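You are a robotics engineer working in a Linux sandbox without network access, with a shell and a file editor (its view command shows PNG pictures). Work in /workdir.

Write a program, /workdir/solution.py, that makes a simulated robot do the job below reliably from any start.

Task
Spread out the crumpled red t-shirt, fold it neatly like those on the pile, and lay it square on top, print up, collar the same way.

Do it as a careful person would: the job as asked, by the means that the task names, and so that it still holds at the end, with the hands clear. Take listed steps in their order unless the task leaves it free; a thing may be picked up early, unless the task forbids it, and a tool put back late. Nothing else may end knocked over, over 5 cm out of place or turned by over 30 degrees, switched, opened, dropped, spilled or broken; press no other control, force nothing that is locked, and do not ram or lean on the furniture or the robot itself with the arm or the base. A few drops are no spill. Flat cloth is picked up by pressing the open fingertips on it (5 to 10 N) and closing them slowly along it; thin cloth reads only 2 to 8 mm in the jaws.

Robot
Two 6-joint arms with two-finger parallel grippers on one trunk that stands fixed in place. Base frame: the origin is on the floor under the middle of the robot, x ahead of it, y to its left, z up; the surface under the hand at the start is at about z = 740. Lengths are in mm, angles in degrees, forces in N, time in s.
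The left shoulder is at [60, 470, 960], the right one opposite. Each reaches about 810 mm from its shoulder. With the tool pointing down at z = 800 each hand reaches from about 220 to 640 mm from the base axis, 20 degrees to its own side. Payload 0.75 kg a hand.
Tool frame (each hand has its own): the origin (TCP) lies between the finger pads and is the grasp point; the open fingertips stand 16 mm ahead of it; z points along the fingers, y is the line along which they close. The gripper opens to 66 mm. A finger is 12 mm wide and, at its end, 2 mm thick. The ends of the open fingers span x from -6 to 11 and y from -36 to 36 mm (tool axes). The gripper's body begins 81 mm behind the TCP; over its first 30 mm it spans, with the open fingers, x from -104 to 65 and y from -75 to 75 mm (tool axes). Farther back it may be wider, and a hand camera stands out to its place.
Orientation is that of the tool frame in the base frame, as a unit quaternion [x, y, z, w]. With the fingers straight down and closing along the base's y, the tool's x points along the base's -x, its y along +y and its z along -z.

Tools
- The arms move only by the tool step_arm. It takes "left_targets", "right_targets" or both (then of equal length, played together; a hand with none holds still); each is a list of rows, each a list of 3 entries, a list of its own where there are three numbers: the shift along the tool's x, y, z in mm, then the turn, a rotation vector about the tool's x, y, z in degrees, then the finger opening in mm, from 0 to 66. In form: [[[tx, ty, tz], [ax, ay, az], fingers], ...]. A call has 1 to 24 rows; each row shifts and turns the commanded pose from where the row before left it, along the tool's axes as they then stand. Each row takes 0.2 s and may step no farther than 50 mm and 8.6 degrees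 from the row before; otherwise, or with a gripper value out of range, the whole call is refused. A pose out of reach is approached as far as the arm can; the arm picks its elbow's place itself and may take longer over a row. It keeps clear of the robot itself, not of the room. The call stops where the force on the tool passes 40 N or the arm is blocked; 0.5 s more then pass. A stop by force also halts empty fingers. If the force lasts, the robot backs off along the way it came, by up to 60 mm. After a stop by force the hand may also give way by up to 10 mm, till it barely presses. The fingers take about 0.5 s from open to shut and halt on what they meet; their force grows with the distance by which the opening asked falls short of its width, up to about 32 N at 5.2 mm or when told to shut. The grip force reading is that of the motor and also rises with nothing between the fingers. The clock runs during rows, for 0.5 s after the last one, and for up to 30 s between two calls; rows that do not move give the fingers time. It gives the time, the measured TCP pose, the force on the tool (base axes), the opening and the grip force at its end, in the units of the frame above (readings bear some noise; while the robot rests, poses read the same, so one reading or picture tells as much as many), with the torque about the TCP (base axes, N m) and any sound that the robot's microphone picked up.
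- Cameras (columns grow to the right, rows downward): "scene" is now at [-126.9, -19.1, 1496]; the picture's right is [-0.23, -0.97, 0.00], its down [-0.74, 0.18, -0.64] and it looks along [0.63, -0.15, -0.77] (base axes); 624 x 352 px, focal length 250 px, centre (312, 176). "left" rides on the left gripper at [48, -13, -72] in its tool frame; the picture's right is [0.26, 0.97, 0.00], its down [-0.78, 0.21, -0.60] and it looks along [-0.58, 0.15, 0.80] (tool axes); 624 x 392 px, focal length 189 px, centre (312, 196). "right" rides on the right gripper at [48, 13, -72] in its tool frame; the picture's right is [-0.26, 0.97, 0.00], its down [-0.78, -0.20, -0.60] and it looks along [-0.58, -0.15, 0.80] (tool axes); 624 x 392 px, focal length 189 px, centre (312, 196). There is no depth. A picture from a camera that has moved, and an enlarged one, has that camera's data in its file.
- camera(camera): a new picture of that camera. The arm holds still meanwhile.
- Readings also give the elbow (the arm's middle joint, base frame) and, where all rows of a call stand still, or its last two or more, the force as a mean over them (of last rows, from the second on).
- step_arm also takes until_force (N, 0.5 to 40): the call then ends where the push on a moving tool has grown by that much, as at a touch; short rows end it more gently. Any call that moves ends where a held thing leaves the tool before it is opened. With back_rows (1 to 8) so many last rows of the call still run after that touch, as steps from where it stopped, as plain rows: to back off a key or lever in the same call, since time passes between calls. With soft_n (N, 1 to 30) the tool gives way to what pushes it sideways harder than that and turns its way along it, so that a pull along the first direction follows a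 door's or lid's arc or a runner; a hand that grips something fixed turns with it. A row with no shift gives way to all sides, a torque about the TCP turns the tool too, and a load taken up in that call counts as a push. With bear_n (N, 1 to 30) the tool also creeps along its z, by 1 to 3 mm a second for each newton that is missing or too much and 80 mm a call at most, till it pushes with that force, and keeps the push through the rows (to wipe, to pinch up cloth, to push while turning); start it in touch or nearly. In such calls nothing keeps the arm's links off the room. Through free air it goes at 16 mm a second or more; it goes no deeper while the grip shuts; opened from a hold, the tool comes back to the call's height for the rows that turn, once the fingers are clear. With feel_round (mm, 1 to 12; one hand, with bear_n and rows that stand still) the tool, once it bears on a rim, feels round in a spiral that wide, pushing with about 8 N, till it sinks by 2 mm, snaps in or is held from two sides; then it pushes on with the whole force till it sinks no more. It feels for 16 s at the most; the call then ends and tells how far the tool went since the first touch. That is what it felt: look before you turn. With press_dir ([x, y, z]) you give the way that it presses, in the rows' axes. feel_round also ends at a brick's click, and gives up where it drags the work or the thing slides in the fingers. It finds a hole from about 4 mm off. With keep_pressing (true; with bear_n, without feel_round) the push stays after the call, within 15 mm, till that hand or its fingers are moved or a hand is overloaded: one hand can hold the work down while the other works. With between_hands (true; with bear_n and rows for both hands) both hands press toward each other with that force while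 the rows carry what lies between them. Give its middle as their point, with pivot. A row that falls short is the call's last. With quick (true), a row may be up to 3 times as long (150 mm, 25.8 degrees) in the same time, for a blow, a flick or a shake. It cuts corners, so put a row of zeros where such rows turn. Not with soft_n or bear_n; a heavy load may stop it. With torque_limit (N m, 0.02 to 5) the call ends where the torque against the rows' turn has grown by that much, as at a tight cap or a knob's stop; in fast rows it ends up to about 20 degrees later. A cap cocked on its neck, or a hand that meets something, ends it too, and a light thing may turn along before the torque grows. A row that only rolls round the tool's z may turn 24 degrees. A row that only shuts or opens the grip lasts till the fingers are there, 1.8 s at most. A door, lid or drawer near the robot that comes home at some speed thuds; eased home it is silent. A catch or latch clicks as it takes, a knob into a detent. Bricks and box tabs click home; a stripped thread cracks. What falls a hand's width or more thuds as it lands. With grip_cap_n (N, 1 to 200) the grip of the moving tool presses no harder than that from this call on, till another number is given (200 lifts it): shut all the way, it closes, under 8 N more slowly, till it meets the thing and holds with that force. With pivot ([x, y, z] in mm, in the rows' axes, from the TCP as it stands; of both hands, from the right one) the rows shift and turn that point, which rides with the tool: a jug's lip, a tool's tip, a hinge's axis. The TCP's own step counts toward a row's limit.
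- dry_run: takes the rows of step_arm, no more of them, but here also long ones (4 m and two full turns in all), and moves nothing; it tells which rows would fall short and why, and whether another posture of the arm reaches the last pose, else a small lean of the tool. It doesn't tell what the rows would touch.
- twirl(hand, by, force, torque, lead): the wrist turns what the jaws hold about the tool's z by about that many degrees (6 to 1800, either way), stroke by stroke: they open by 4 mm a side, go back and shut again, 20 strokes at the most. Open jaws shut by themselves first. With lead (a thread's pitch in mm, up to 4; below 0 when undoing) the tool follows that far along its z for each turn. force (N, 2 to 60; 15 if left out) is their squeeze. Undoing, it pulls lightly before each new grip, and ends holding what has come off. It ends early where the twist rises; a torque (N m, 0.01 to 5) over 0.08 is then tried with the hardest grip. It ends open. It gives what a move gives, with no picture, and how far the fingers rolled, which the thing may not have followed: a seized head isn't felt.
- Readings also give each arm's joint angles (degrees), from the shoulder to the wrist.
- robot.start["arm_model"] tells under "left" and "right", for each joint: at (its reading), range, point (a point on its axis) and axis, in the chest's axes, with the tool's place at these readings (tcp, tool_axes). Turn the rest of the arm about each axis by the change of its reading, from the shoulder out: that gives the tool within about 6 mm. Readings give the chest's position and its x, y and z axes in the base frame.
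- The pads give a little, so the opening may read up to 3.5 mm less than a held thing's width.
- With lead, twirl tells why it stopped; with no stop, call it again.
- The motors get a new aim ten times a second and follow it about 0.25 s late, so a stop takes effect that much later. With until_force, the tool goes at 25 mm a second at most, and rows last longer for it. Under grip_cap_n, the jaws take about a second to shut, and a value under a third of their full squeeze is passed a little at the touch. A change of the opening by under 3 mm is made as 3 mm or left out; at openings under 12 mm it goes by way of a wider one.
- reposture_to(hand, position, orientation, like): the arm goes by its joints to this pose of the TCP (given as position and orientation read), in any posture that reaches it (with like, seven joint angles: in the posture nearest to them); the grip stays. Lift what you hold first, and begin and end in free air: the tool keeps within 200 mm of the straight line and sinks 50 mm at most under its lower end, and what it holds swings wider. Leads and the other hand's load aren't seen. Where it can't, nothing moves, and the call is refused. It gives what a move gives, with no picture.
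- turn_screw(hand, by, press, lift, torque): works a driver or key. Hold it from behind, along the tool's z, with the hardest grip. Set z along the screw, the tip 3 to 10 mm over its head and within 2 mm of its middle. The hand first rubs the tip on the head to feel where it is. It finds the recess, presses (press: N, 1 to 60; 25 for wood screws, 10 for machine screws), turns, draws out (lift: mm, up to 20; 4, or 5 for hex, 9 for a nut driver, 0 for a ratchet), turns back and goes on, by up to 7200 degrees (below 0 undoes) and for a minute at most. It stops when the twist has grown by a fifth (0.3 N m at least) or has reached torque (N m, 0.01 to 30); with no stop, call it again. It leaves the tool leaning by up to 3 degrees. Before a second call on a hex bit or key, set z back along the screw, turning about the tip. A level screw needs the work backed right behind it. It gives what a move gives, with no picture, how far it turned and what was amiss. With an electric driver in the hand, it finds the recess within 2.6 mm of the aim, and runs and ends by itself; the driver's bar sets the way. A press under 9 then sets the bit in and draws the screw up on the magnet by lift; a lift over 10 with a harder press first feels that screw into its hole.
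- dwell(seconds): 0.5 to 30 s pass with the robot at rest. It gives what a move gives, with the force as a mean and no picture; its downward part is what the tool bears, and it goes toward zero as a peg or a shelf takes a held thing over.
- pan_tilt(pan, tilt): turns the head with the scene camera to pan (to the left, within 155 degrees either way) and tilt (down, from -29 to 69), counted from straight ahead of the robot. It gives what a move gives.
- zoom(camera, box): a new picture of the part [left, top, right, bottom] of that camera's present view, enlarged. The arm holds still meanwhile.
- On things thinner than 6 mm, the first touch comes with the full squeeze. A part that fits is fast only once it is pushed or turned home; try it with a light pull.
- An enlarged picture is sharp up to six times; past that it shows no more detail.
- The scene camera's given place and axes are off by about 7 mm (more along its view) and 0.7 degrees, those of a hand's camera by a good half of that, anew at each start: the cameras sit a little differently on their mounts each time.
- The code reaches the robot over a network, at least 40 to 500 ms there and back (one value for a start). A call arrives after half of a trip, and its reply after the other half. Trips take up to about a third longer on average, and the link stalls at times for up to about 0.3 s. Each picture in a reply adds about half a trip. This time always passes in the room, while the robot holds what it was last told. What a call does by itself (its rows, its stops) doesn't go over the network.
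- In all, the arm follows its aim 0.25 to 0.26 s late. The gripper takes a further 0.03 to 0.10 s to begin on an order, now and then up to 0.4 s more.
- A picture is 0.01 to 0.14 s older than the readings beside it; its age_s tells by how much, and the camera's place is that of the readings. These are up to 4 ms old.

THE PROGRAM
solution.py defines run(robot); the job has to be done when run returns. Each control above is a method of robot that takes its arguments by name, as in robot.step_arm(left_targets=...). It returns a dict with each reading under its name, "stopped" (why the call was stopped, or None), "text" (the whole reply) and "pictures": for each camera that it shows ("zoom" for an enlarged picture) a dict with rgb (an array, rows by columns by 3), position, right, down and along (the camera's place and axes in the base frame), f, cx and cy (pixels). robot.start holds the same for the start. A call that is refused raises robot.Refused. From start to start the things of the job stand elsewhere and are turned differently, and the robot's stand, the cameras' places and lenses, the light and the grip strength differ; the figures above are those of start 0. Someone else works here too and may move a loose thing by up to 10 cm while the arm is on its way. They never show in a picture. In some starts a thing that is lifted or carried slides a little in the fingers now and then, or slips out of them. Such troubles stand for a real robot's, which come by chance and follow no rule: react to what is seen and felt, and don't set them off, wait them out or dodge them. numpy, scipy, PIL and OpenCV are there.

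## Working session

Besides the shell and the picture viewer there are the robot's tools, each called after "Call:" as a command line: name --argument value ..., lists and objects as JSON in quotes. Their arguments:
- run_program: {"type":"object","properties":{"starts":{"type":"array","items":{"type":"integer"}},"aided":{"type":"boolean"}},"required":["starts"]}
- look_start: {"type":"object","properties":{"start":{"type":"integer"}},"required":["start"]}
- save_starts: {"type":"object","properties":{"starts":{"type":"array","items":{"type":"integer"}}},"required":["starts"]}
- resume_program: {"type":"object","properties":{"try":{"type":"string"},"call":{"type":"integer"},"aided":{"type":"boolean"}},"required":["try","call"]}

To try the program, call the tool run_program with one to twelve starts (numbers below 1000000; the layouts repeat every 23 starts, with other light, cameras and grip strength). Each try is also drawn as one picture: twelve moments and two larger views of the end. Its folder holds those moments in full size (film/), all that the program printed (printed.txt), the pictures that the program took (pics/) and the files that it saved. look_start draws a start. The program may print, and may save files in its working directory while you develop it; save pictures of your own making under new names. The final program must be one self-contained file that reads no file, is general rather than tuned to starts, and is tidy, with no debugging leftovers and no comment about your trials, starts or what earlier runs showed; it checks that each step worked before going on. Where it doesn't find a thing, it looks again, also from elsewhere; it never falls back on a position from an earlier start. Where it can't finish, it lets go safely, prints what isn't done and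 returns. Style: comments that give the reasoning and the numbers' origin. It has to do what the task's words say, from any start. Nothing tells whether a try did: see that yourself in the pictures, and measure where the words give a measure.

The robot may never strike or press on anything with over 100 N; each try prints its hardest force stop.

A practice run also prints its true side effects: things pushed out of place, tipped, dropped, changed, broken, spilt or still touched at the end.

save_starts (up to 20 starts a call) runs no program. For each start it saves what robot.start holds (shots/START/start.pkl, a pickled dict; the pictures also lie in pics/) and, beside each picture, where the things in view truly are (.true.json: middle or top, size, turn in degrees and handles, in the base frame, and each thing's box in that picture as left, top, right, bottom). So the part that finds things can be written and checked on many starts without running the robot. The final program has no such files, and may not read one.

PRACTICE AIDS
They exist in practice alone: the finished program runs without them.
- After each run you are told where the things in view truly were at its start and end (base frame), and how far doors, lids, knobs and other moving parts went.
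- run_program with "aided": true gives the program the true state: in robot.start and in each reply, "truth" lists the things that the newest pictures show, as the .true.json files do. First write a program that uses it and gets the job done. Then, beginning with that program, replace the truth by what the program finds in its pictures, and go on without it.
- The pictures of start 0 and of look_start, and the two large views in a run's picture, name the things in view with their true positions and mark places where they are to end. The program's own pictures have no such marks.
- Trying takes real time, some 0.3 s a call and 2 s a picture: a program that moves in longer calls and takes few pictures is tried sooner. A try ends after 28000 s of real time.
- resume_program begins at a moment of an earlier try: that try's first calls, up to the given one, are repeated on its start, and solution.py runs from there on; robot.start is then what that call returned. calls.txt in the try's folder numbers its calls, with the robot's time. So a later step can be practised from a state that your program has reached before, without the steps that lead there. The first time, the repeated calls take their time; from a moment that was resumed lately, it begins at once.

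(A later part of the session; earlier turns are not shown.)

```bash
cd /workdir; cat src/dev_log.py; cat exp/j1.py; echo -----; cat exp/j4.py; echo ----; ls runs; ls tools; cat tools/log.sh; cat tools/multi.py; cat tools/plan.py; cat tools/vis.py
```

```text
# ---- dev logging
import time as _time, pickle as _pickle, os as _os
_T=[_time.time()]
def LOG(*a):
    with open('log.txt','a') as f: print(*a,file=f)
class Spy:
    def __init__(s,robot): s.r=robot; s.start=robot.start; s.Refused=robot.Refused; s.n=0; s.truth(robot.start)
    def truth(s,r):
        for t in r.get('truth') or []:
            if 'own_corners' in t: s.shirt=t; LOG('     truth',np.array(t['own_corners']).astype(int).tolist(),'neck',np.array(t['neck']).astype(int).tolist(),'open',t['lies_open'],'top',t['top_z'],'corners',np.array(t['corners']).astype(int).tolist())
            if t['name']=='folded green t-shirt' and t['centre'][2]>785: s.pile=t
    def __getattr__(s,name):
        def call(**kw):
            import sys
            r=getattr(s.r,name)(**kw); s.n+=1
            fr=sys._getframe(1); who=[]
            while fr and len(who)<2:
                if fr.f_code.co_name not in('play','move','run','<module>'): who.append(fr.f_code.co_name)
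                fr=fr.f_back
            line=f"{s.n} t={r.get('clock','')} real={_time.time()-_T[0]:.0f} {name} {'<'.join(who)}"; _T[0]=_time.time()
            if name=='step_arm':
                for h in HANDS:
                    if h+'_targets' in kw:
                        tip=np.array(r[h+'_position'])+Rot.from_quat(r[h+'_orientation']).apply(TIP)
                        line+=f" | {h[0]} {tip.round().astype(int).tolist()} F{np.round(r[h+'_contact_force']).astype(int).tolist()} gap {r[h+'_finger_gap']}/{r[h+'_grip_force']:.0f}"
                extra=[l for l in r['text'].split('\n') if not l.startswith(('left_','right_','chest','head','clock','left joints','right joints'))]
                if extra or r['stopped']: line+=f"\n    !! {r['stopped']} {extra}"
            LOG(line); s.truth(r); return r
        return call
def dump(j): _pickle.dump(dict(fix=j.fix.as_rotvec(),bias=j.arms.bias,pile=(j.pile.origin,j.pile.heading),near=j.near,middle=j.middle,view=j.view.__dict__),open('state.pkl','wb'))
def restore(robot,run):
    import glob
    d=_pickle.load(open(glob.glob('/workdir/runs/'+run+'*/state.pkl')[0],'rb')); j=Job(robot)
    j.fix=Rot.from_rotvec(d['fix']); j.pile=Frame(*d['pile']); j.near=d['near']; j.middle=d['middle']; j.view=Picture.__new__(Picture); j.view.__dict__=d['view']
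    for h in HANDS: j.arms.correct(h,d['bias'][h])
    dump(j); return j
def variant():
    import fcntl
    with open('/workdir/exp/queue','r+') as f:
        fcntl.flock(f,fcntl.LOCK_EX); L=f.read().strip().split('\n'); f.seek(0); f.truncate(); f.write('\n'.join(L[1:]+L[:1])+'\n')
    LOG('variant',L[0]); print(L[0]); return eval('dict('+L[0]+')')
def SNAP(j,low=(200,-520,740),high=(620,200,1050)): j.zoom(low,high)
def strip(s,f,vs=range(20,420,55)): LOG('   widths',[(v,)+tuple(round(f.local(s.edge(f.place(0,v),sg*f.axes[0]))[0]) for sg in(-1,1)) for v in vs])
def run(robot):
    robot=Spy(robot); j=Job(robot)
    try:
        j.turn_head(); j.step_aside(); j.calibrate(); j.survey()
        LOG('fix',j.fix.as_rotvec(degrees=True),j.arms.bias,'pile',j.pile.origin,j.pile.heading,'near',j.near,'middle',j.middle); dump(j)
        j.shake_out(j.look(TABLE+10))
        s=j.look(); f=s.find_yoke(); m=s.matches(f); LOG('yoke',f.origin,f.heading,m[YOKE].mean(),m[NECK].mean())
        j.lay_by_shoulders(s,f)
        s=j.look(); f=s.find_yoke(); m=s.matches(f); LOG('yoke',f.origin,f.heading,m[YOKE].mean(),m[NECK].mean(),m.mean())
    except Setback as e: print(e)
-----
def run(robot):
    robot=Spy(robot); j=restore(robot,'014_start0'); a=j.arms
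    try:
        s=j.look(); f=j.middle_line(s,s.find_yoke()); LOG('frame',f.origin,f.heading)
        j.fold_sleeves(s,f)
        for k in range(3):
            s=j.look(TABLE+8); f=j.strip_line(s,f); strip(s,f)
            if k==2 or not j.tuck_hem(s,f): break
        f=j.fold_in_half(s,f)
        home=j.pile
        j.slide_pile(Frame([375,-215],3)); j.look_at_pile(); LOG('pile',j.pile.origin,j.pile.heading)
        s=j.look(TABLE+12); strip(s,f,range(0,240,35))
        j.draw_onto_pile(s,f)
        j.look_at_pile()
        j.slide_pile(home)
        j.look_at_pile()
    except Setback as e: print(e)
----
002_start1
004_start0
005_start0
006_start0
006_start1
006_start2
007_start0
008_start0
009_start0
010_start0
010_start1
010_start2
010_start3
010_start4
010_start7
011_start7
012_start0
012_start21
012_start4
012_start9
013_start0
013_start21
013_start4
013_start9
014_start0
014_start4
015_start0
016_start0
017_start0
018_start0
019_start0
020_start0
021_start0
022_start0
023_start0
024_start0
025_start0
026_start0
027_start0
028_start0
029_start0
dry.py
fake.py
lib.py
log.sh
multi.py
orth.py
plan.py
sheet.py
starts.py
vis.py
#!/bin/bash
# usage: log.sh run [from]
awk -v f=${2:-0} '/^[0-9]+ t=/{n=$1} n>=f' /workdir/runs/$1*/log.txt | sed 's/ corners.*//; s/step_arm //' | grep -v "zoom zoom" | awk '!(/truth/ && $0==p){print} /truth/{p=$0}' | cut -c1-230
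import sys; sys.path.insert(0,'/workdir/tools')
from lib import *
# usage: multi.py cols scale RUN:from[:to] ...
ims=[]
for a in sys.argv[3:]:
    r,lo,hi=(a.split(':')+['999'])[:3]
    for f in sorted(glob.glob(f'/workdir/runs/{r}*/pics/*.png')):
        n=int(os.path.basename(f).split('_')[0])
        if int(lo)<=n<=int(hi) and n>0:
            im=cv2.imread(f)[...,::-1].copy(); cv2.putText(im,f'{r}:{n}',(4,20),0,0.7,(255,255,0),2); ims.append(im)
save('a',grid(ims,int(sys.argv[1]),float(sys.argv[2]))); print(len(ims))
import sys; sys.path.insert(0,'/workdir/tools')
from vis import *
# usage: plan.py cols x0,x1,y0,y1,k,z RUN:PIC ...
x0,x1,y0,y1,k,z=eval(sys.argv[2])
save('a',grid([Canvas(pic(a),z=z,x0=x0,x1=x1,y0=y0,y1=y1,k=k,label=a).im for a in sys.argv[3:]],int(sys.argv[1])))
import sys; sys.path.insert(0,'/workdir/tools'); sys.path.insert(0,'/workdir')
from lib import load,grid,save,glob,np,cv2
import time,types,os,pickle
S=types.ModuleType('S'); exec(''.join(open(f).read() for f in sorted(glob.glob('/workdir/src/[a-c]_*.py'))),S.__dict__)
def pic(a,fix=None):
    f=glob.glob('/workdir/runs/'+a.replace(':','*/pics/')+'*.png')[0]; d=load(f); st=os.path.dirname(f)+'/../state.pkl'
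    if fix is None and os.path.exists(st): fix=S.Rot.from_rotvec(pickle.load(open(st,'rb'))['fix'])
    return S.Picture(d) if fix is None else S.Picture(d,fix)
class Canvas:
    def __init__(s,p,z=744,x0=200,x1=740,y0=-280,y1=400,k=1.25,label=''):
        s.x1,s.y1,s.k=x1,y1,k
        X,Y=np.meshgrid(np.arange(x1,x0,-k),np.arange(y1,y0,-k),indexing='ij'); s.im=p.sample(np.dstack([X,Y,X*0+z]))
        for x in range(-1000,1000,50):
            for y in range(-1000,1000,50): s.dot([x,y],(0,255,255),2 if x%100==0 and y%100==0 else 1)
        for x in range(300,800,100): cv2.putText(s.im,str(x),(1,s.px([x,0])[1]+4),0,.4,(255,255,255),1)
        for y in range(-500,600,100): cv2.putText(s.im,str(y),(s.px([0,y])[0]-12,s.im.shape[0]-3),0,.4,(255,255,255),1)
        cv2.putText(s.im,label,(30,14),0,.5,(255,255,0),1)
    def px(s,p): return (int(round((s.y1-p[1])/s.k)),int(round((s.x1-p[0])/s.k)))
    def dot(s,p,c=(255,255,255),r=1): cv2.circle(s.im,s.px(p),r,c,-1)
    def poly(s,P,c=(255,255,255)): cv2.polylines(s.im,[np.array([s.px(p) for p in P])],True,c,1)
def yoke(p,label='',**k):
    t=time.time(); g=S.Sight(p); t1=time.time(); f=g.find_yoke(); m=g.matches(f)
    print(label,'%.2f %.2f s'%(t1-t,time.time()-t1),f.origin.round(),round(f.heading),'yoke %.2f neck %.2f all %.2f'%(m[S.YOKE].mean(),m[S.NECK].mean(),m.mean()),'print',S.area(g.printed),'area',S.area(g.mask))
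    c=Canvas(p,label=label,**k); c.poly(S.outline(g.mask),(0,0,255))
    for e,ok in zip(f.place(*S.EDGE.T),m): c.dot(e,(0,255,0) if ok else (255,255,255))
    return c.im
if __name__=='__main__':
    save('a',grid([yoke(pic(a),a) for a in sys.argv[2:]],int(sys.argv[1])))
```

```bash
cd /workdir; ls runs/029_start0 runs/029_start0/pics; cat runs/029_start0/calls.txt | cut -c1-160 | tail -70; tools/log.sh 029_start0 | grep -v truth | cut -c1-170 | tail -70
```

```text
runs/029_start0:
calls.txt
film
film.png
log.txt
pics
printed.txt
solution.py
state.pkl

runs/029_start0/pics:
059_zoom.json
059_zoom.png
062_zoom.json
062_zoom.png
067_zoom.json
067_zoom.png
074_zoom.json
074_zoom.png
079_zoom.json
079_zoom.png
081_zoom.json
081_zoom.png
090_zoom.json
090_zoom.png
092_zoom.json
092_zoom.png
097_zoom.json
097_zoom.png
099_zoom.json
099_zoom.png
108_zoom.json
108_zoom.png
109_zoom.json
109_zoom.png
111_zoom.json
111_zoom.png
117_zoom.json
117_zoom.png
119_zoom.json
119_zoom.png
124_zoom.json
124_zoom.png
129_zoom.json
129_zoom.png
31 47.6 s step_arm
32 50.1 s step_arm
33 50.3 s zoom
34 55.0 s step_arm
35 56.3 s step_arm
36 57.9 s step_arm
37 58.1 s camera
38 58.4 s camera
39 62.8 s step_arm
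40 63.0 s zoom
41 67.3 s step_arm
42 67.5 s zoom
43 68.8 s step_arm
44 72.5 s step_arm
45 72.7 s zoom
46 75.6 s step_arm
47 75.8 s zoom
48 77.3 s step_arm
49 83.4 s step_arm
50 86.6 s step_arm
51 86.8 s zoom
52 87.8 s step_arm
53 89.5 s step_arm
54 93.1 s step_arm
55 96.2 s step_arm
56 96.5 s zoom
57 98.0 s step_arm
58 99.7 s step_arm
59 103.6 s step_arm
60 103.8 s zoom
61 107.8 s step_arm
62 108.0 s zoom
63 109.5 s step_arm
64 115.6 s step_arm
65 117.7 s step_arm
66 119.7 s step_arm
67 123.6 s step_arm
68 123.8 s zoom
69 128.2 s step_arm
70 128.5 s zoom
71 129.9 s step_arm
72 136.1 s step_arm
73 137.6 s step_arm
74 137.8 s zoom
75 141.5 s step_arm
76 141.7 s zoom
77 143.5 s step_arm
78 147.3 s step_arm
79 151.4 s step_arm
80 155.9 s step_arm
81 160.2 s step_arm
82 160.4 s zoom
83 160.8 s zoom
84 164.7 s step_arm
85 164.9 s zoom
86 166.3 s step_arm
87 168.4 s step_arm
88 172.5 s step_arm
89 174.6 s step_arm
90 174.8 s zoom
91 177.1 s step_arm
92 177.3 s zoom
93 178.3 s step_arm
94 180.0 s step_arm
95 184.2 s step_arm
96 184.4 s zoom
97 188.3 s step_arm
98 192.6 s step_arm
99 196.8 s step_arm
100 197.0 s zoom
frame [644.83407242  35.93690155] -176.3748414351775
2 t=75.6 real=4 pinch<fold_sleeves | l [339, 240, 797] F[1, -2, 3] gap 40.0/0 | r [346, -212, 798] F[2, 1, 4] gap 40.2/0
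4 t=77.3 real=5 pinch<fold_sleeves | l [329, 238, 743] F[2, 1, 11] gap 40.0/0 | r [340, -209, 743] F[0, 0, 8] gap 40.0/0
5 t=83.4 real=82 pinch<fold_sleeves | l [330, 236, 743] F[0, 1, 9] gap 3.6/7 | r [340, -208, 742] F[2, 1, 10] gap 1.7/32
6 t=86.6 real=40 carry<turn_over | l [331, 12, 766] F[-5, 11, 2] gap 3.4/6
fold at 92.00000000000006 more 8.000000000000114
   widths [(20, -104, 153), (75, 0, 158), (130, 0, 159), (185, -96, 159), (240, -90, 164), (295, -89, 228), (350, -93, 235), (405, -82, 107)]
8 t=87.8 real=13 carry<fold_sleeves | l [328, 3, 753] F[-5, 11, 4] gap 3.4/7
9 t=89.5 real=18 wipe_off<fold_sleeves | l [332, -46, 786] F[-6, 14, 0] gap 24.4/0
10 t=93.1 real=27 step_aside<wipe_off | l [302, 470, 980] F[3, 0, -5] gap 40.4/0
11 t=96.2 real=26 carry<turn_over | r [308, 21, 775] F[-5, -11, 1] gap 1.7/32
fold at 115.49999999999994 more 54.999999999999886
   widths [(20, 0, 0), (75, 0, 0), (130, 0, 0), (185, 0, 0), (240, 0, 111), (295, -87, 112), (350, -91, 116), (405, -84, 102)]
13 t=98.0 real=14 carry<fold_sleeves | r [304, 76, 758] F[-6, -16, 2] gap 1.7/32
14 t=99.7 real=11 wipe_off<fold_sleeves | r [299, 125, 787] F[-4, -11, -1] gap 23.8/0
15 t=103.6 real=5 step_aside<wipe_off | r [301, -469, 982] F[1, 0, -5] gap 39.7/0
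   widths [(20, -100, 109), (75, -104, 105), (130, -98, 97), (185, -95, 91), (240, -89, 89), (295, -91, 92), (350, -95, 94), (405, 0, 52)]
hem left 103.8795086249468 74.95167936367325
hem right 111.00053607423833 3.0450288362276
17 t=107.8 real=4 pinch<tuck_hem | l [598, 117, 796] F[-6, 3, 3] gap 30.4/0 | r [600, -60, 795] F[-14, -8, 3] gap 29.8/0
19 t=109.5 real=4 pinch<tuck_hem | l [591, 106, 747] F[2, -1, 6] gap 30.4/0 | r [600, -51, 754] F[-11, -8, 11] gap 29.6/0
20 t=115.6 real=42 pinch<tuck_hem | l [592, 104, 747] F[-8, 4, 10] gap 3.7/9 | r [600, -48, 753] F[0, -1, 10] gap 1.8/32
21 t=117.7 real=14 carry<turn_over | l [603, 68, 765] F[1, -1, 3] gap 3.4/7 | r [602, 3, 766] F[2, 0, 2] gap 1.8/32
22 t=119.7 real=11 wipe_off<tuck_hem | l [596, 71, 772] F[14, -8, -5] gap 24.4/0 | r [596, 0, 774] F[14, 9, -6] gap 23.8/0
23 t=123.6 real=6 step_aside<wipe_off | l [305, 469, 983] F[7, 0, 1] gap 40.4/0 | r [305, -469, 985] F[7, 0, 1] gap 39.8/0
   widths [(20, -83, 76), (75, -83, 83), (130, -88, 89), (185, -89, 92), (240, -88, 91), (295, -92, 91), (350, -95, 94), (405, 0, 70)]
hem left 83.13902668727431 34.945282232045926
hem right 82.2533565852231 62.82645070546762
25 t=128.2 real=3 pinch<fold_in_half | l [277, 101, 793] F[0, -2, 3] gap 37.4/0 | r [272, -52, 796] F[0, 2, 3] gap 36.8/0
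27 t=129.9 real=3 pinch<fold_in_half | l [267, 98, 746] F[1, 2, 11] gap 37.2/0 | r [263, -46, 747] F[1, 0, 10] gap 36.7/0
28 t=136.1 real=38 pinch<fold_in_half | l [266, 97, 746] F[0, 2, 10] gap 3.1/13 | r [265, -43, 747] F[2, 1, 11] gap 3.4/32
29 t=137.6 real=12 carry<fold_in_half | l [268, 99, 839] F[-1, 0, -7] gap 2.8/12 | r [270, -48, 842] F[1, 0, -6] gap 3.2/32
height 110.76565766566046 hem [618.92454208  31.64052956] end 366.5000000000001
31 t=141.5 real=34 carry<fold_in_half | l [633, 111, 772] F[-13, 7, 3] gap 2.8/12 | r [638, -45, 778] F[2, 2, 2] gap 3.1/32
33 t=143.5 real=23 wipe_off<fold_in_half | l [661, 114, 787] F[-4, 2, -2] gap 23.8/0 | r [665, -48, 793] F[-7, -2, -1] gap 24.1/0
34 t=147.3 real=9 step_aside<wipe_off | l [306, 468, 983] F[7, 0, 1] gap 39.8/0 | r [306, -470, 986] F[6, 0, 2] gap 40.1/0
35 t=151.4 real=4 slide_pile<_run_code | r [392, -522, 786] F[2, 0, 3] gap 66.0/0
36 t=155.9 real=8 slide_pile<_run_code | r [387, -343, 754] F[6, 1, -6] gap 66.0/0
37 t=160.2 real=3 slide_pile<_run_code | r [300, -470, 982] F[0, 0, -6] gap 40.0/0
pile [ 357.98704054 -233.96384526] 11.594757080078125
   widths [(0, -103, 86), (35, -100, 91), (70, -95, 95), (105, -95, 102), (140, -89, 61), (175, 0, 0), (210, 0, 0)]
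40 t=164.7 real=3 pinch<draw_onto_pile | l [499, 111, 796] F[-7, 4, 3] gap 43.8/0 | r [517, -56, 800] F[2, 2, 2] gap 44.0/0
42 t=166.3 real=7 pinch<draw_onto_pile | l [497, 101, 750] F[-7, 6, 12] gap 43.8/0 | r [512, -50, 748] F[8, 6, 14] gap 44.0/0
43 t=168.4 real=24 pinch<draw_onto_pile | l [498, 99, 751] F[-3, 3, 9] gap 5.9/23 | r [511, -49, 748] F[12, 9, 12] gap 9.6/32
length 147.43056535850974 span 155.46382215808285
44 t=172.5 real=33 carry<draw_onto_pile | l [484, -131, 878] F[-9, 12, 0] gap 5.4/21 | r [504, -280, 872] F[11, 5, -2] gap 9.2/30
45 t=174.6 real=14 carry<draw_onto_pile | l [347, -164, 919] F[7, -18, -1] gap 5.4/21 | r [370, -308, 950] F[7, 3, -1] gap 9.2/31
47 t=177.1 real=23 carry<draw_onto_pile | l [276, -173, 842] F[1, -2, 3] gap 5.4/22 | r [300, -329, 849] F[1, 1, 1] gap 9.2/31
lag {'left': array([17.62481642,  2.19546488,  4.7062417 ]), 'right': array([ 8.86140909, -1.40637878, 11.85204327])}
49 t=178.3 real=9 carry<draw_onto_pile | l [248, -178, 826] F[2, -2, 4] gap 5.4/22 | r [278, -329, 825] F[1, 0, 4] gap 9.2/31
50 t=180.0 real=12 wipe_off<draw_onto_pile | l [220, -176, 824] F[1, 0, -6] gap 24.4/0 | r [246, -336, 853] F[0, 0, -5] gap 24.2/0
51 t=184.2 real=8 step_aside<wipe_off | l [299, 468, 986] F[-5, 0, -4] gap 40.4/0 | r [299, -469, 988] F[-6, 1, -3] gap 40.2/0
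53 t=188.3 real=2 slide_pile<_run_code | r [343, -108, 783] F[2, 1, 3] gap 66.0/0
54 t=192.6 real=24 slide_pile<_run_code | r [376, -269, 760] F[-3, -3, 0] gap 66.0/0
55 t=196.8 real=3 slide_pile<_run_code | r [301, -471, 982] F[2, 0, -5] gap 40.0/0
```

```bash
cd /workdir; python tools/multi.py 4 0.64 029_start0:79; cp view/a.png view/b.png; python tools/multi.py 4 0.64 028_start0:75; ls runs/028_start0/pics | grep png | tr '\n' ' '
```

```text
13
15
059_zoom.png 062_zoom.png 067_zoom.png 074_zoom.png 079_zoom.png 081_zoom.png 090_zoom.png 092_zoom.png 100_zoom.png 102_zoom.png 107_zoom.png 109_zoom.png 117_zoom.png 118_zoom.png 120_zoom.png 125_zoom.png 127_zoom.png 132_zoom.png 137_zoom.png 
```

View /workdir/view/b.png

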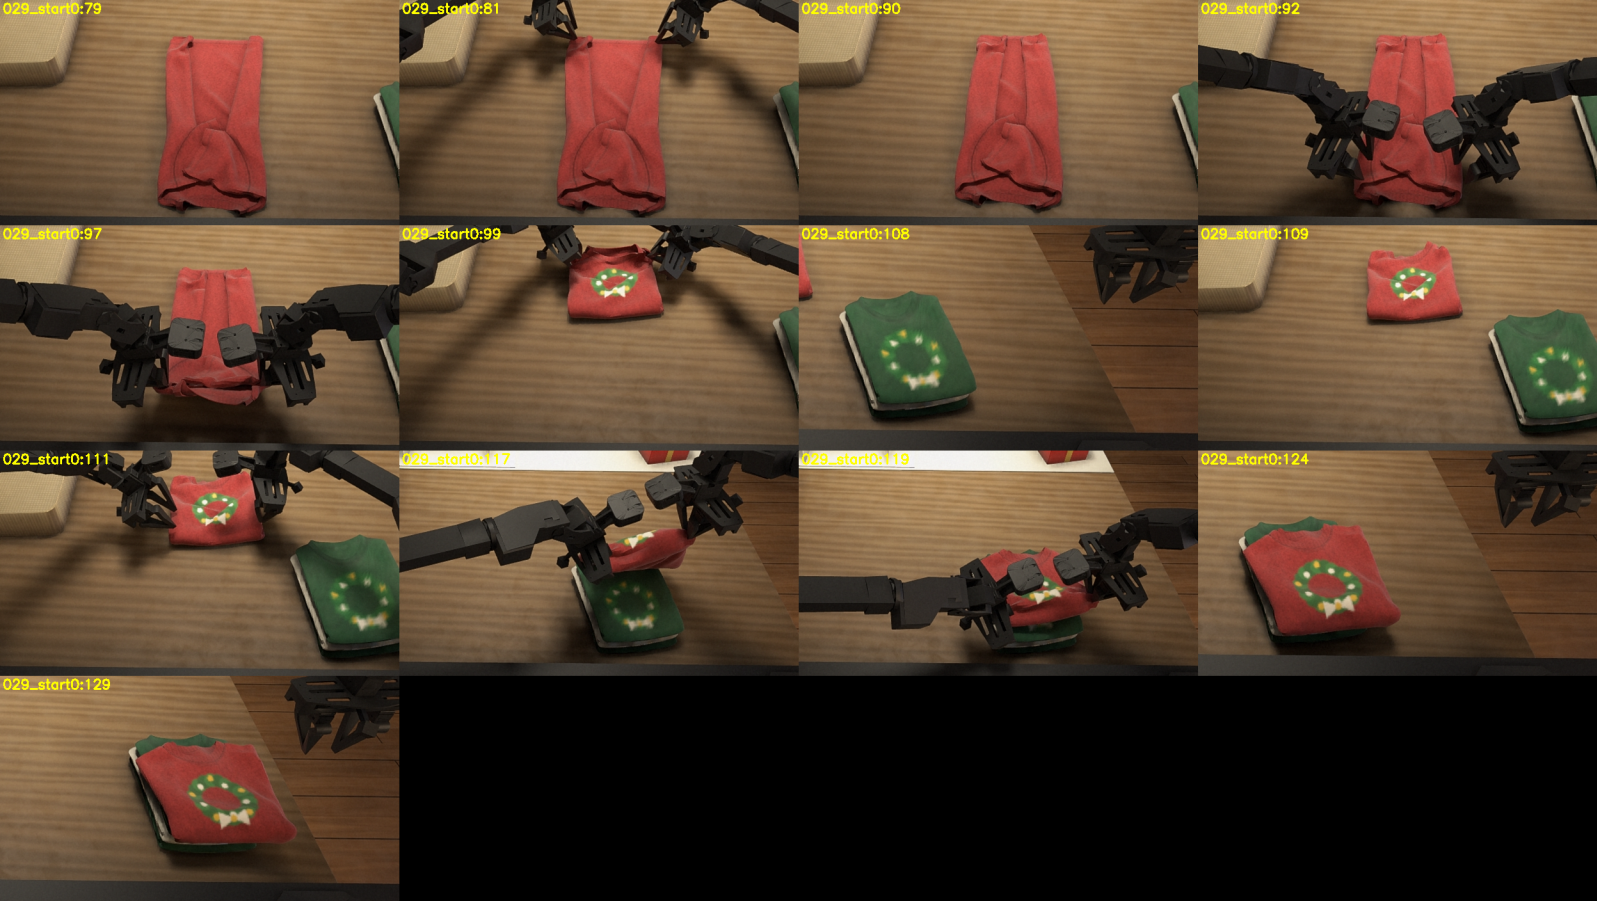

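View /workdir/view/a.png

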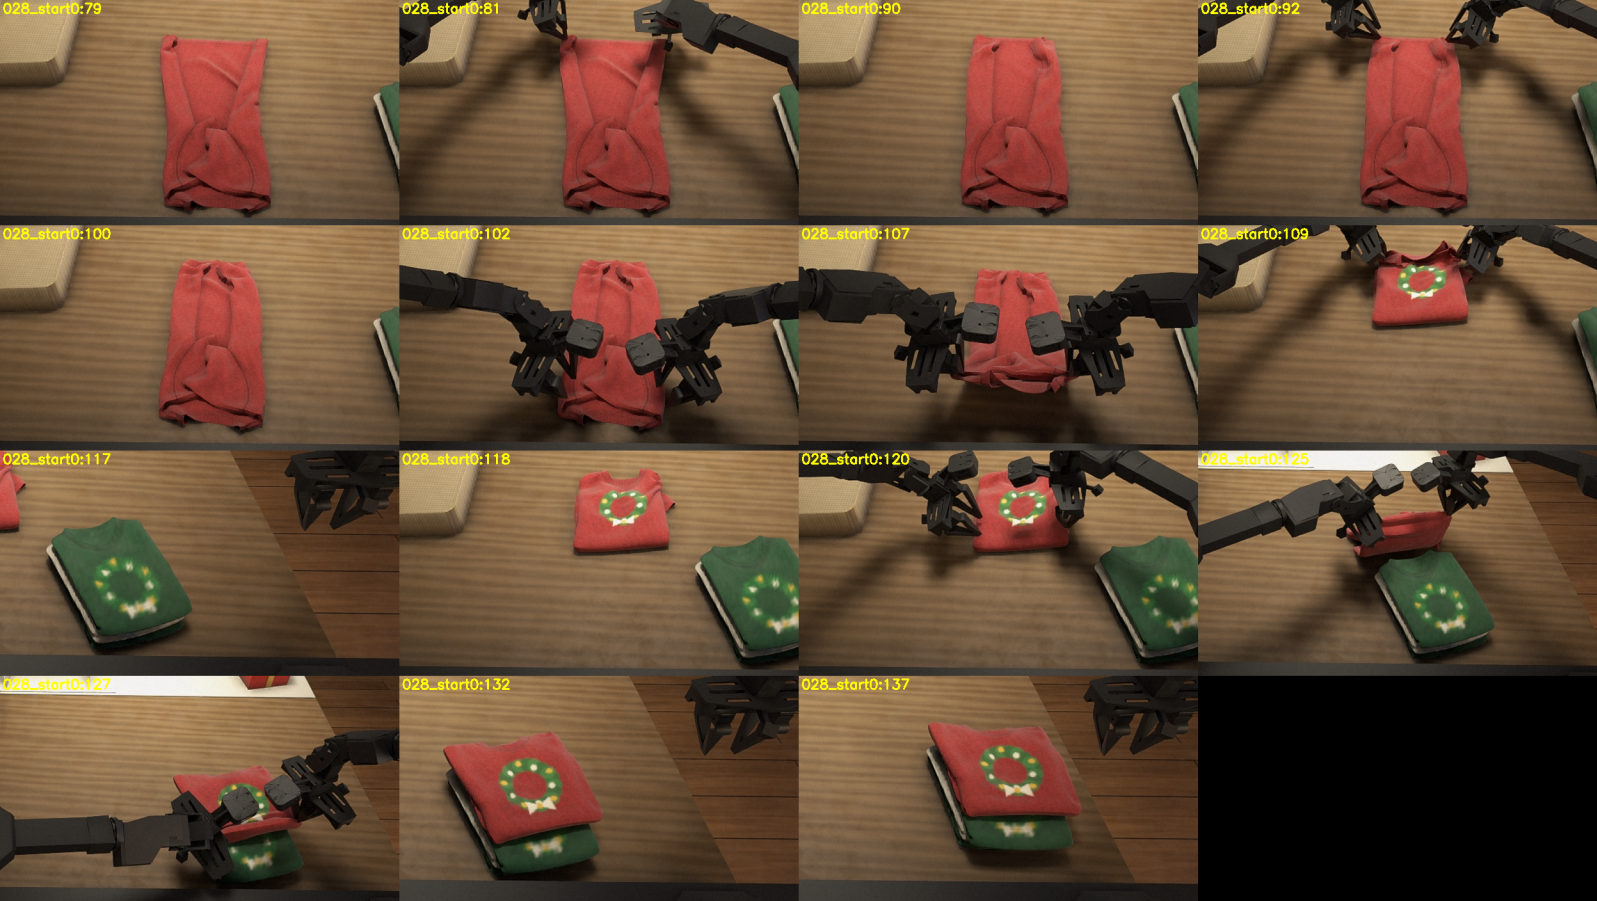

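```bash
cd /workdir; tools/log.sh 028_start0 30 | cut -c1-170; grep -c truth runs/029_start0/log.txt; grep truth runs/028_start0/log.txt | tail -2;  grep truth runs/029_start0/log.txt | tail -2; diff <(sed -n '/def fold_in_half/,/def slide_pile/p' exp/c_job_028.py) <(sed -n '/def fold_in_half/,/def slide_pile/p' src/c_job.py); cat shots/0/pics/*scene*.true.json | head -c 2500
```

```text
30 t=139.4 real=16 wipe_off<tuck_hem | l [600, 75, 775] F[16, -8, -5] gap 23.8/0 | r [603, -12, 775] F[12, 7, -7] gap 23.6/0
     truth [[631, 44, 753], [611, 30, 756], [320, 80, 758], [347, 3, 748]] neck [254, 29, 742] open 0.48 top 775.0
31 t=143.3 real=13 step_aside<wipe_off | l [306, 469, 984] F[7, -2, 1] gap 39.8/0 | r [305, -470, 985] F[7, 1, 2] gap 39.6/0
   widths [(20, -82, 68), (75, -89, 86), (130, -91, 94), (185, -92, 95), (240, -89, 92), (295, -90, 95), (350, -93, 94), (405, 0, 57)]
33 t=147.8 real=6 pinch<fold_in_half | l [290, 99, 793] F[0, 1, 3] gap 36.8/0 | r [277, -54, 794] F[0, 0, 3] gap 39.6/0
35 t=149.6 real=9 pinch<fold_in_half | l [280, 92, 746] F[2, 0, 11] gap 36.7/0 | r [269, -49, 747] F[0, -2, 11] gap 39.4/0
     truth [[631, 44, 752], [611, 30, 756], [320, 80, 758], [347, 3, 748]] neck [254, 29, 742] open 0.48 top 775.0
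36 t=155.7 real=108 pinch<fold_in_half | l [280, 91, 746] F[1, 3, 10] gap 4.7/6 | r [271, -47, 747] F[1, -1, 10] gap 3.7/32
     truth [[630, 47, 752], [608, 25, 756], [308, 77, 759], [332, 1, 748]] neck [244, 27, 743] open 0.48 top 774.0
37 t=157.2 real=23 carry<fold_in_half | l [279, 103, 858] F[2, -4, -4] gap 2.2/32 | r [278, -61, 857] F[0, -1, -6] gap 3.6/32
     truth [[603, 51, 754], [580, 25, 756], [309, 64, 826], [308, 6, 808]] neck [248, 13, 855] open 0.45 top 880.0
     truth [[603, 50, 754], [580, 25, 756], [310, 64, 826], [309, 6, 809]] neck [250, 13, 857] open 0.45 top 881.0
height 127.43108228087772 hem [612.46187442  15.00846603] end 360.49999999999994
39 t=161.5 real=48 carry<fold_in_half | l [640, 97, 772] F[-4, 1, 4] gap 2.2/33 | r [642, -64, 777] F[2, 1, 2] gap 3.5/32
     truth [[615, 55, 746], [597, 26, 755], [597, -91, 741], [595, 47, 752]] neck [614, 10, 790] open 0.25 top 815.0
     truth [[616, 55, 746], [598, 26, 755], [598, -91, 741], [595, 47, 752]] neck [614, 10, 790] open 0.25 top 815.0
41 t=163.6 real=20 wipe_off<fold_in_half | l [665, 101, 779] F[13, -6, -5] gap 24.1/0 | r [665, -68, 778] F[4, 2, -6] gap 23.5/0
     truth [[615, 55, 746], [598, 26, 754], [597, -91, 741], [594, 47, 751]] neck [675, 16, 742] open 0.29 top 784.0
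42 t=167.4 real=13 step_aside<wipe_off | l [307, 470, 984] F[8, 0, 2] gap 40.1/0 | r [306, -469, 985] F[7, 0, 1] gap 39.5/0
     truth [[615, 55, 746], [598, 26, 754], [597, -91, 741], [594, 47, 751]] neck [675, 15, 742] open 0.29 top 780.0
43 t=171.5 real=5 slide_pile<_run_code | r [391, -521, 786] F[1, -2, 2] gap 65.5/0
44 t=176.0 real=11 slide_pile<_run_code | r [392, -354, 750] F[-2, 1, -6] gap 65.5/0
45 t=180.4 real=4 slide_pile<_run_code | r [300, -470, 980] F[1, 0, -4] gap 39.5/0
pile [ 354.24567353 -250.81397542] 18.824710845947266
   widths [(0, -99, 103), (35, -102, 106), (70, -101, 96), (105, -97, 100), (140, -98, 89), (175, 0, 0), (210, 0, 0)]
48 t=184.8 real=4 pinch<draw_onto_pile | l [482, 96, 793] F[-8, 5, 4] gap 44.2/0 | r [501, -69, 798] F[3, 2, 3] gap 43.4/0
50 t=186.5 real=7 pinch<draw_onto_pile | l [480, 88, 750] F[-4, 5, 10] gap 44.0/0 | r [496, -64, 748] F[2, 1, 9] gap 43.4/0
     truth [[614, 55, 746], [597, 25, 754], [598, -92, 741], [594, 47, 751]] neck [673, 16, 742] open 0.29 top 778.0
51 t=188.6 real=32 pinch<draw_onto_pile | l [480, 85, 750] F[2, 0, 10] gap 7.4/30 | r [495, -63, 747] F[-8, -7, 10] gap 3.6/32
     truth [[611, 57, 746], [595, 23, 757], [595, -98, 741], [590, 49, 751]] neck [662, 19, 742] open 0.28 top 779.0
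length 155.4512692216988 span 158.72411502397435
52 t=193.1 real=63 carry<draw_onto_pile | l [465, -128, 878] F[-9, 14, 0] gap 7.0/29 | r [506, -285, 870] F[11, 5, -1] gap 3.2/32
     truth [[519, -147, 746], [520, -185, 760], [541, -300, 741], [507, -158, 759]] neck [597, -170, 742] open 0.21 top 889.0
     truth [[519, -147, 746], [520, -185, 759], [541, -300, 741], [507, -158, 758]] neck [597, -170, 742] open 0.21 top 889.0
54 t=196.0 real=49 carry<draw_onto_pile | l [281, -194, 826] F[-3, 15, 2] gap 7.1/28 | r [320, -350, 831] F[8, 2, -3] gap 3.1/32
     truth [[436, -203, 808], [439, -241, 821], [427, -345, 765], [416, -213, 819]] neck [462, -231, 787] open 0.26 top 843.0
     truth [[436, -203, 808], [439, -241, 821], [427, -346, 765], [416, -213, 819]] neck [462, -231, 787] open 0.26 top 843.0
56 t=197.2 real=20 carry<draw_onto_pile | l [276, -196, 817] F[-1, 13, 8] gap 7.1/29 | r [311, -353, 819] F[4, 2, 2] gap 3.1/32
     truth [[431, -205, 810], [432, -244, 821], [424, -346, 764], [410, -215, 820]] neck [462, -234, 792] open 0.27 top 837.0
57 t=199.4 real=41 wipe_off<draw_onto_pile | l [246, -200, 819] F[1, 1, -3] gap 23.6/0 | r [281, -363, 851] F[1, 0, -6] gap 24.1/0
     truth [[426, -204, 811], [426, -242, 819], [423, -349, 766], [405, -213, 820]] neck [456, -230, 795] open 0.29 top 838.0
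58 t=203.8 real=27 step_aside<wipe_off | l [299, 469, 986] F[-5, 0, -3] gap 39.5/0 | r [300, -470, 981] F[-1, 0, -5] gap 40.1/0
     truth [[426, -204, 810], [427, -242, 820], [422, -349, 766], [405, -213, 820]] neck [456, -231, 794] open 0.29 top 835.0
60 t=207.6 real=5 slide_pile<_run_code | r [322, -127, 783] F[0, 3, 3] gap 66.0/0
61 t=211.9 real=64 slide_pile<_run_code | r [376, -269, 757] F[-3, -4, 0] gap 66.0/0
     truth [[468, -370, 810], [462, -407, 821], [434, -509, 765], [446, -375, 820]] neck [492, -402, 793] open 0.29 top 835.0
62 t=216.0 real=5 slide_pile<_run_code | r [300, -471, 981] F[-1, 0, -5] gap 40.0/0
57
     truth [[468, -370, 810], [462, -407, 821], [434, -509, 765], [446, -375, 820]] neck [492, -402, 793] open 0.29 top 835.0 corners [[494, -503, 803], [480, -282, 831], [298, -312, 815], [304, -500, 813]]
     truth [[468, -370, 810], [462, -407, 821], [434, -509, 765], [446, -375, 820]] neck [492, -402, 793] open 0.29 top 835.0 corners [[494, -503, 803], [480, -282, 831], [298, -312, 815], [304, -500, 813]]
     truth [[425, -398, 821], [418, -457, 811], [386, -375, 812], [391, -410, 825]] neck [438, -392, 820] open 0.27 top 842.0 corners [[435, -495, 829], [412, -282, 809], [260, -308, 812], [263, -500, 817]]
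     truth [[425, -398, 821], [418, -457, 811], [386, -375, 812], [391, -410, 825]] neck [438, -392, 820] open 0.27 top 842.0 corners [[435, -495, 829], [412, -282, 809], [260, -308, 812], [263, -500, 817]]
5c5
<         span = np.linalg.norm(points[LEFT] - points[RIGHT]) + 3
---
>         span = np.linalg.norm(points[LEFT] - points[RIGHT])
8,9c8,9
<         height = np.clip(25 + 2 * (frame.origin[0] - 597), 70, 190)
<         self.carry(self.abreast(here, span, 0, TABLE + height, 100))
---
>         height = np.clip(25 + 2 * (frame.origin[0] - 600), 70, 160)
>         self.carry(self.abreast(here, span - 16, 0, TABLE + height, 100))
13c13
<         end = here.local(hem)[1] + 18
---
>         end = here.local(hem)[1] + 8
16,17c16,17
<         self.carry(*(self.abreast(there, span, end - back, TABLE + up, yaw)
<                      for back, up, yaw in ((215, 165, 90), (130, 150, 80), (55, 100, 72), (12, 50, 68), (0, 22, 68))), step=35)
---
>         self.carry(*(self.abreast(there, span - 4, part * end, TABLE + up, yaw)
>                      for part, up, yaw in ((0.2, 85, 95), (0.45, 65, 88), (0.85, 55, 72), (1, 22, 68))), step=35)
{"time_s": 0.0, "things": [{"name": "small red t-shirt", "centre": [394.0, 42.0, 753.0], "corners": [[571.0, 74.0, 744.0], [324.0, 209.0, 746.0], [296.0, -65.0, 763.0], [538.0, -5.0, 743.0]], "top_z": 788.0, "own_corners": [[438.0, 176.0, 757.0], [318.0, 35.0, 741.0], [571.0, 74.0, 744.0], [424.0, 3.0, 756.0]], "lies_open": 0.35, "neck": [422.0, 15.0, 750.0], "box": [209, 168, 297, 232]}, {"name": "folded green t-shirt", "centre": [370.0, -381.0, 792.0], "size": [189.0, 229.0, 21.0], "yaw": -90.0, "tilt": 0, "foot_top_z": [782.0, 802.0], "box": [344, 158, 409, 209]}, {"name": "folded cream t-shirt", "centre": [378.0, -375.0, 771.0], "size":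 [189.0, 229.0, 21.0], "yaw": -89.0, "tilt": 0, "foot_top_z": [758.0, 783.0], "box": [342, 169, 406, 213]}, {"name": "folded green t-shirt", "centre": [370.0, -383.0, 750.0], "size": [189.0, 229.0, 21.0], "yaw": -91.0, "tilt": 0, "foot_top_z": [738.0, 762.0], "box": [348, 185, 406, 217]}]}
```

```bash
cd /workdir; python tools/plan.py 4 400,740,-130,170,0.8,758 028_start0:109 028_start0:118 029_start0:099 029_start0:109
```

```text
(no output)
```

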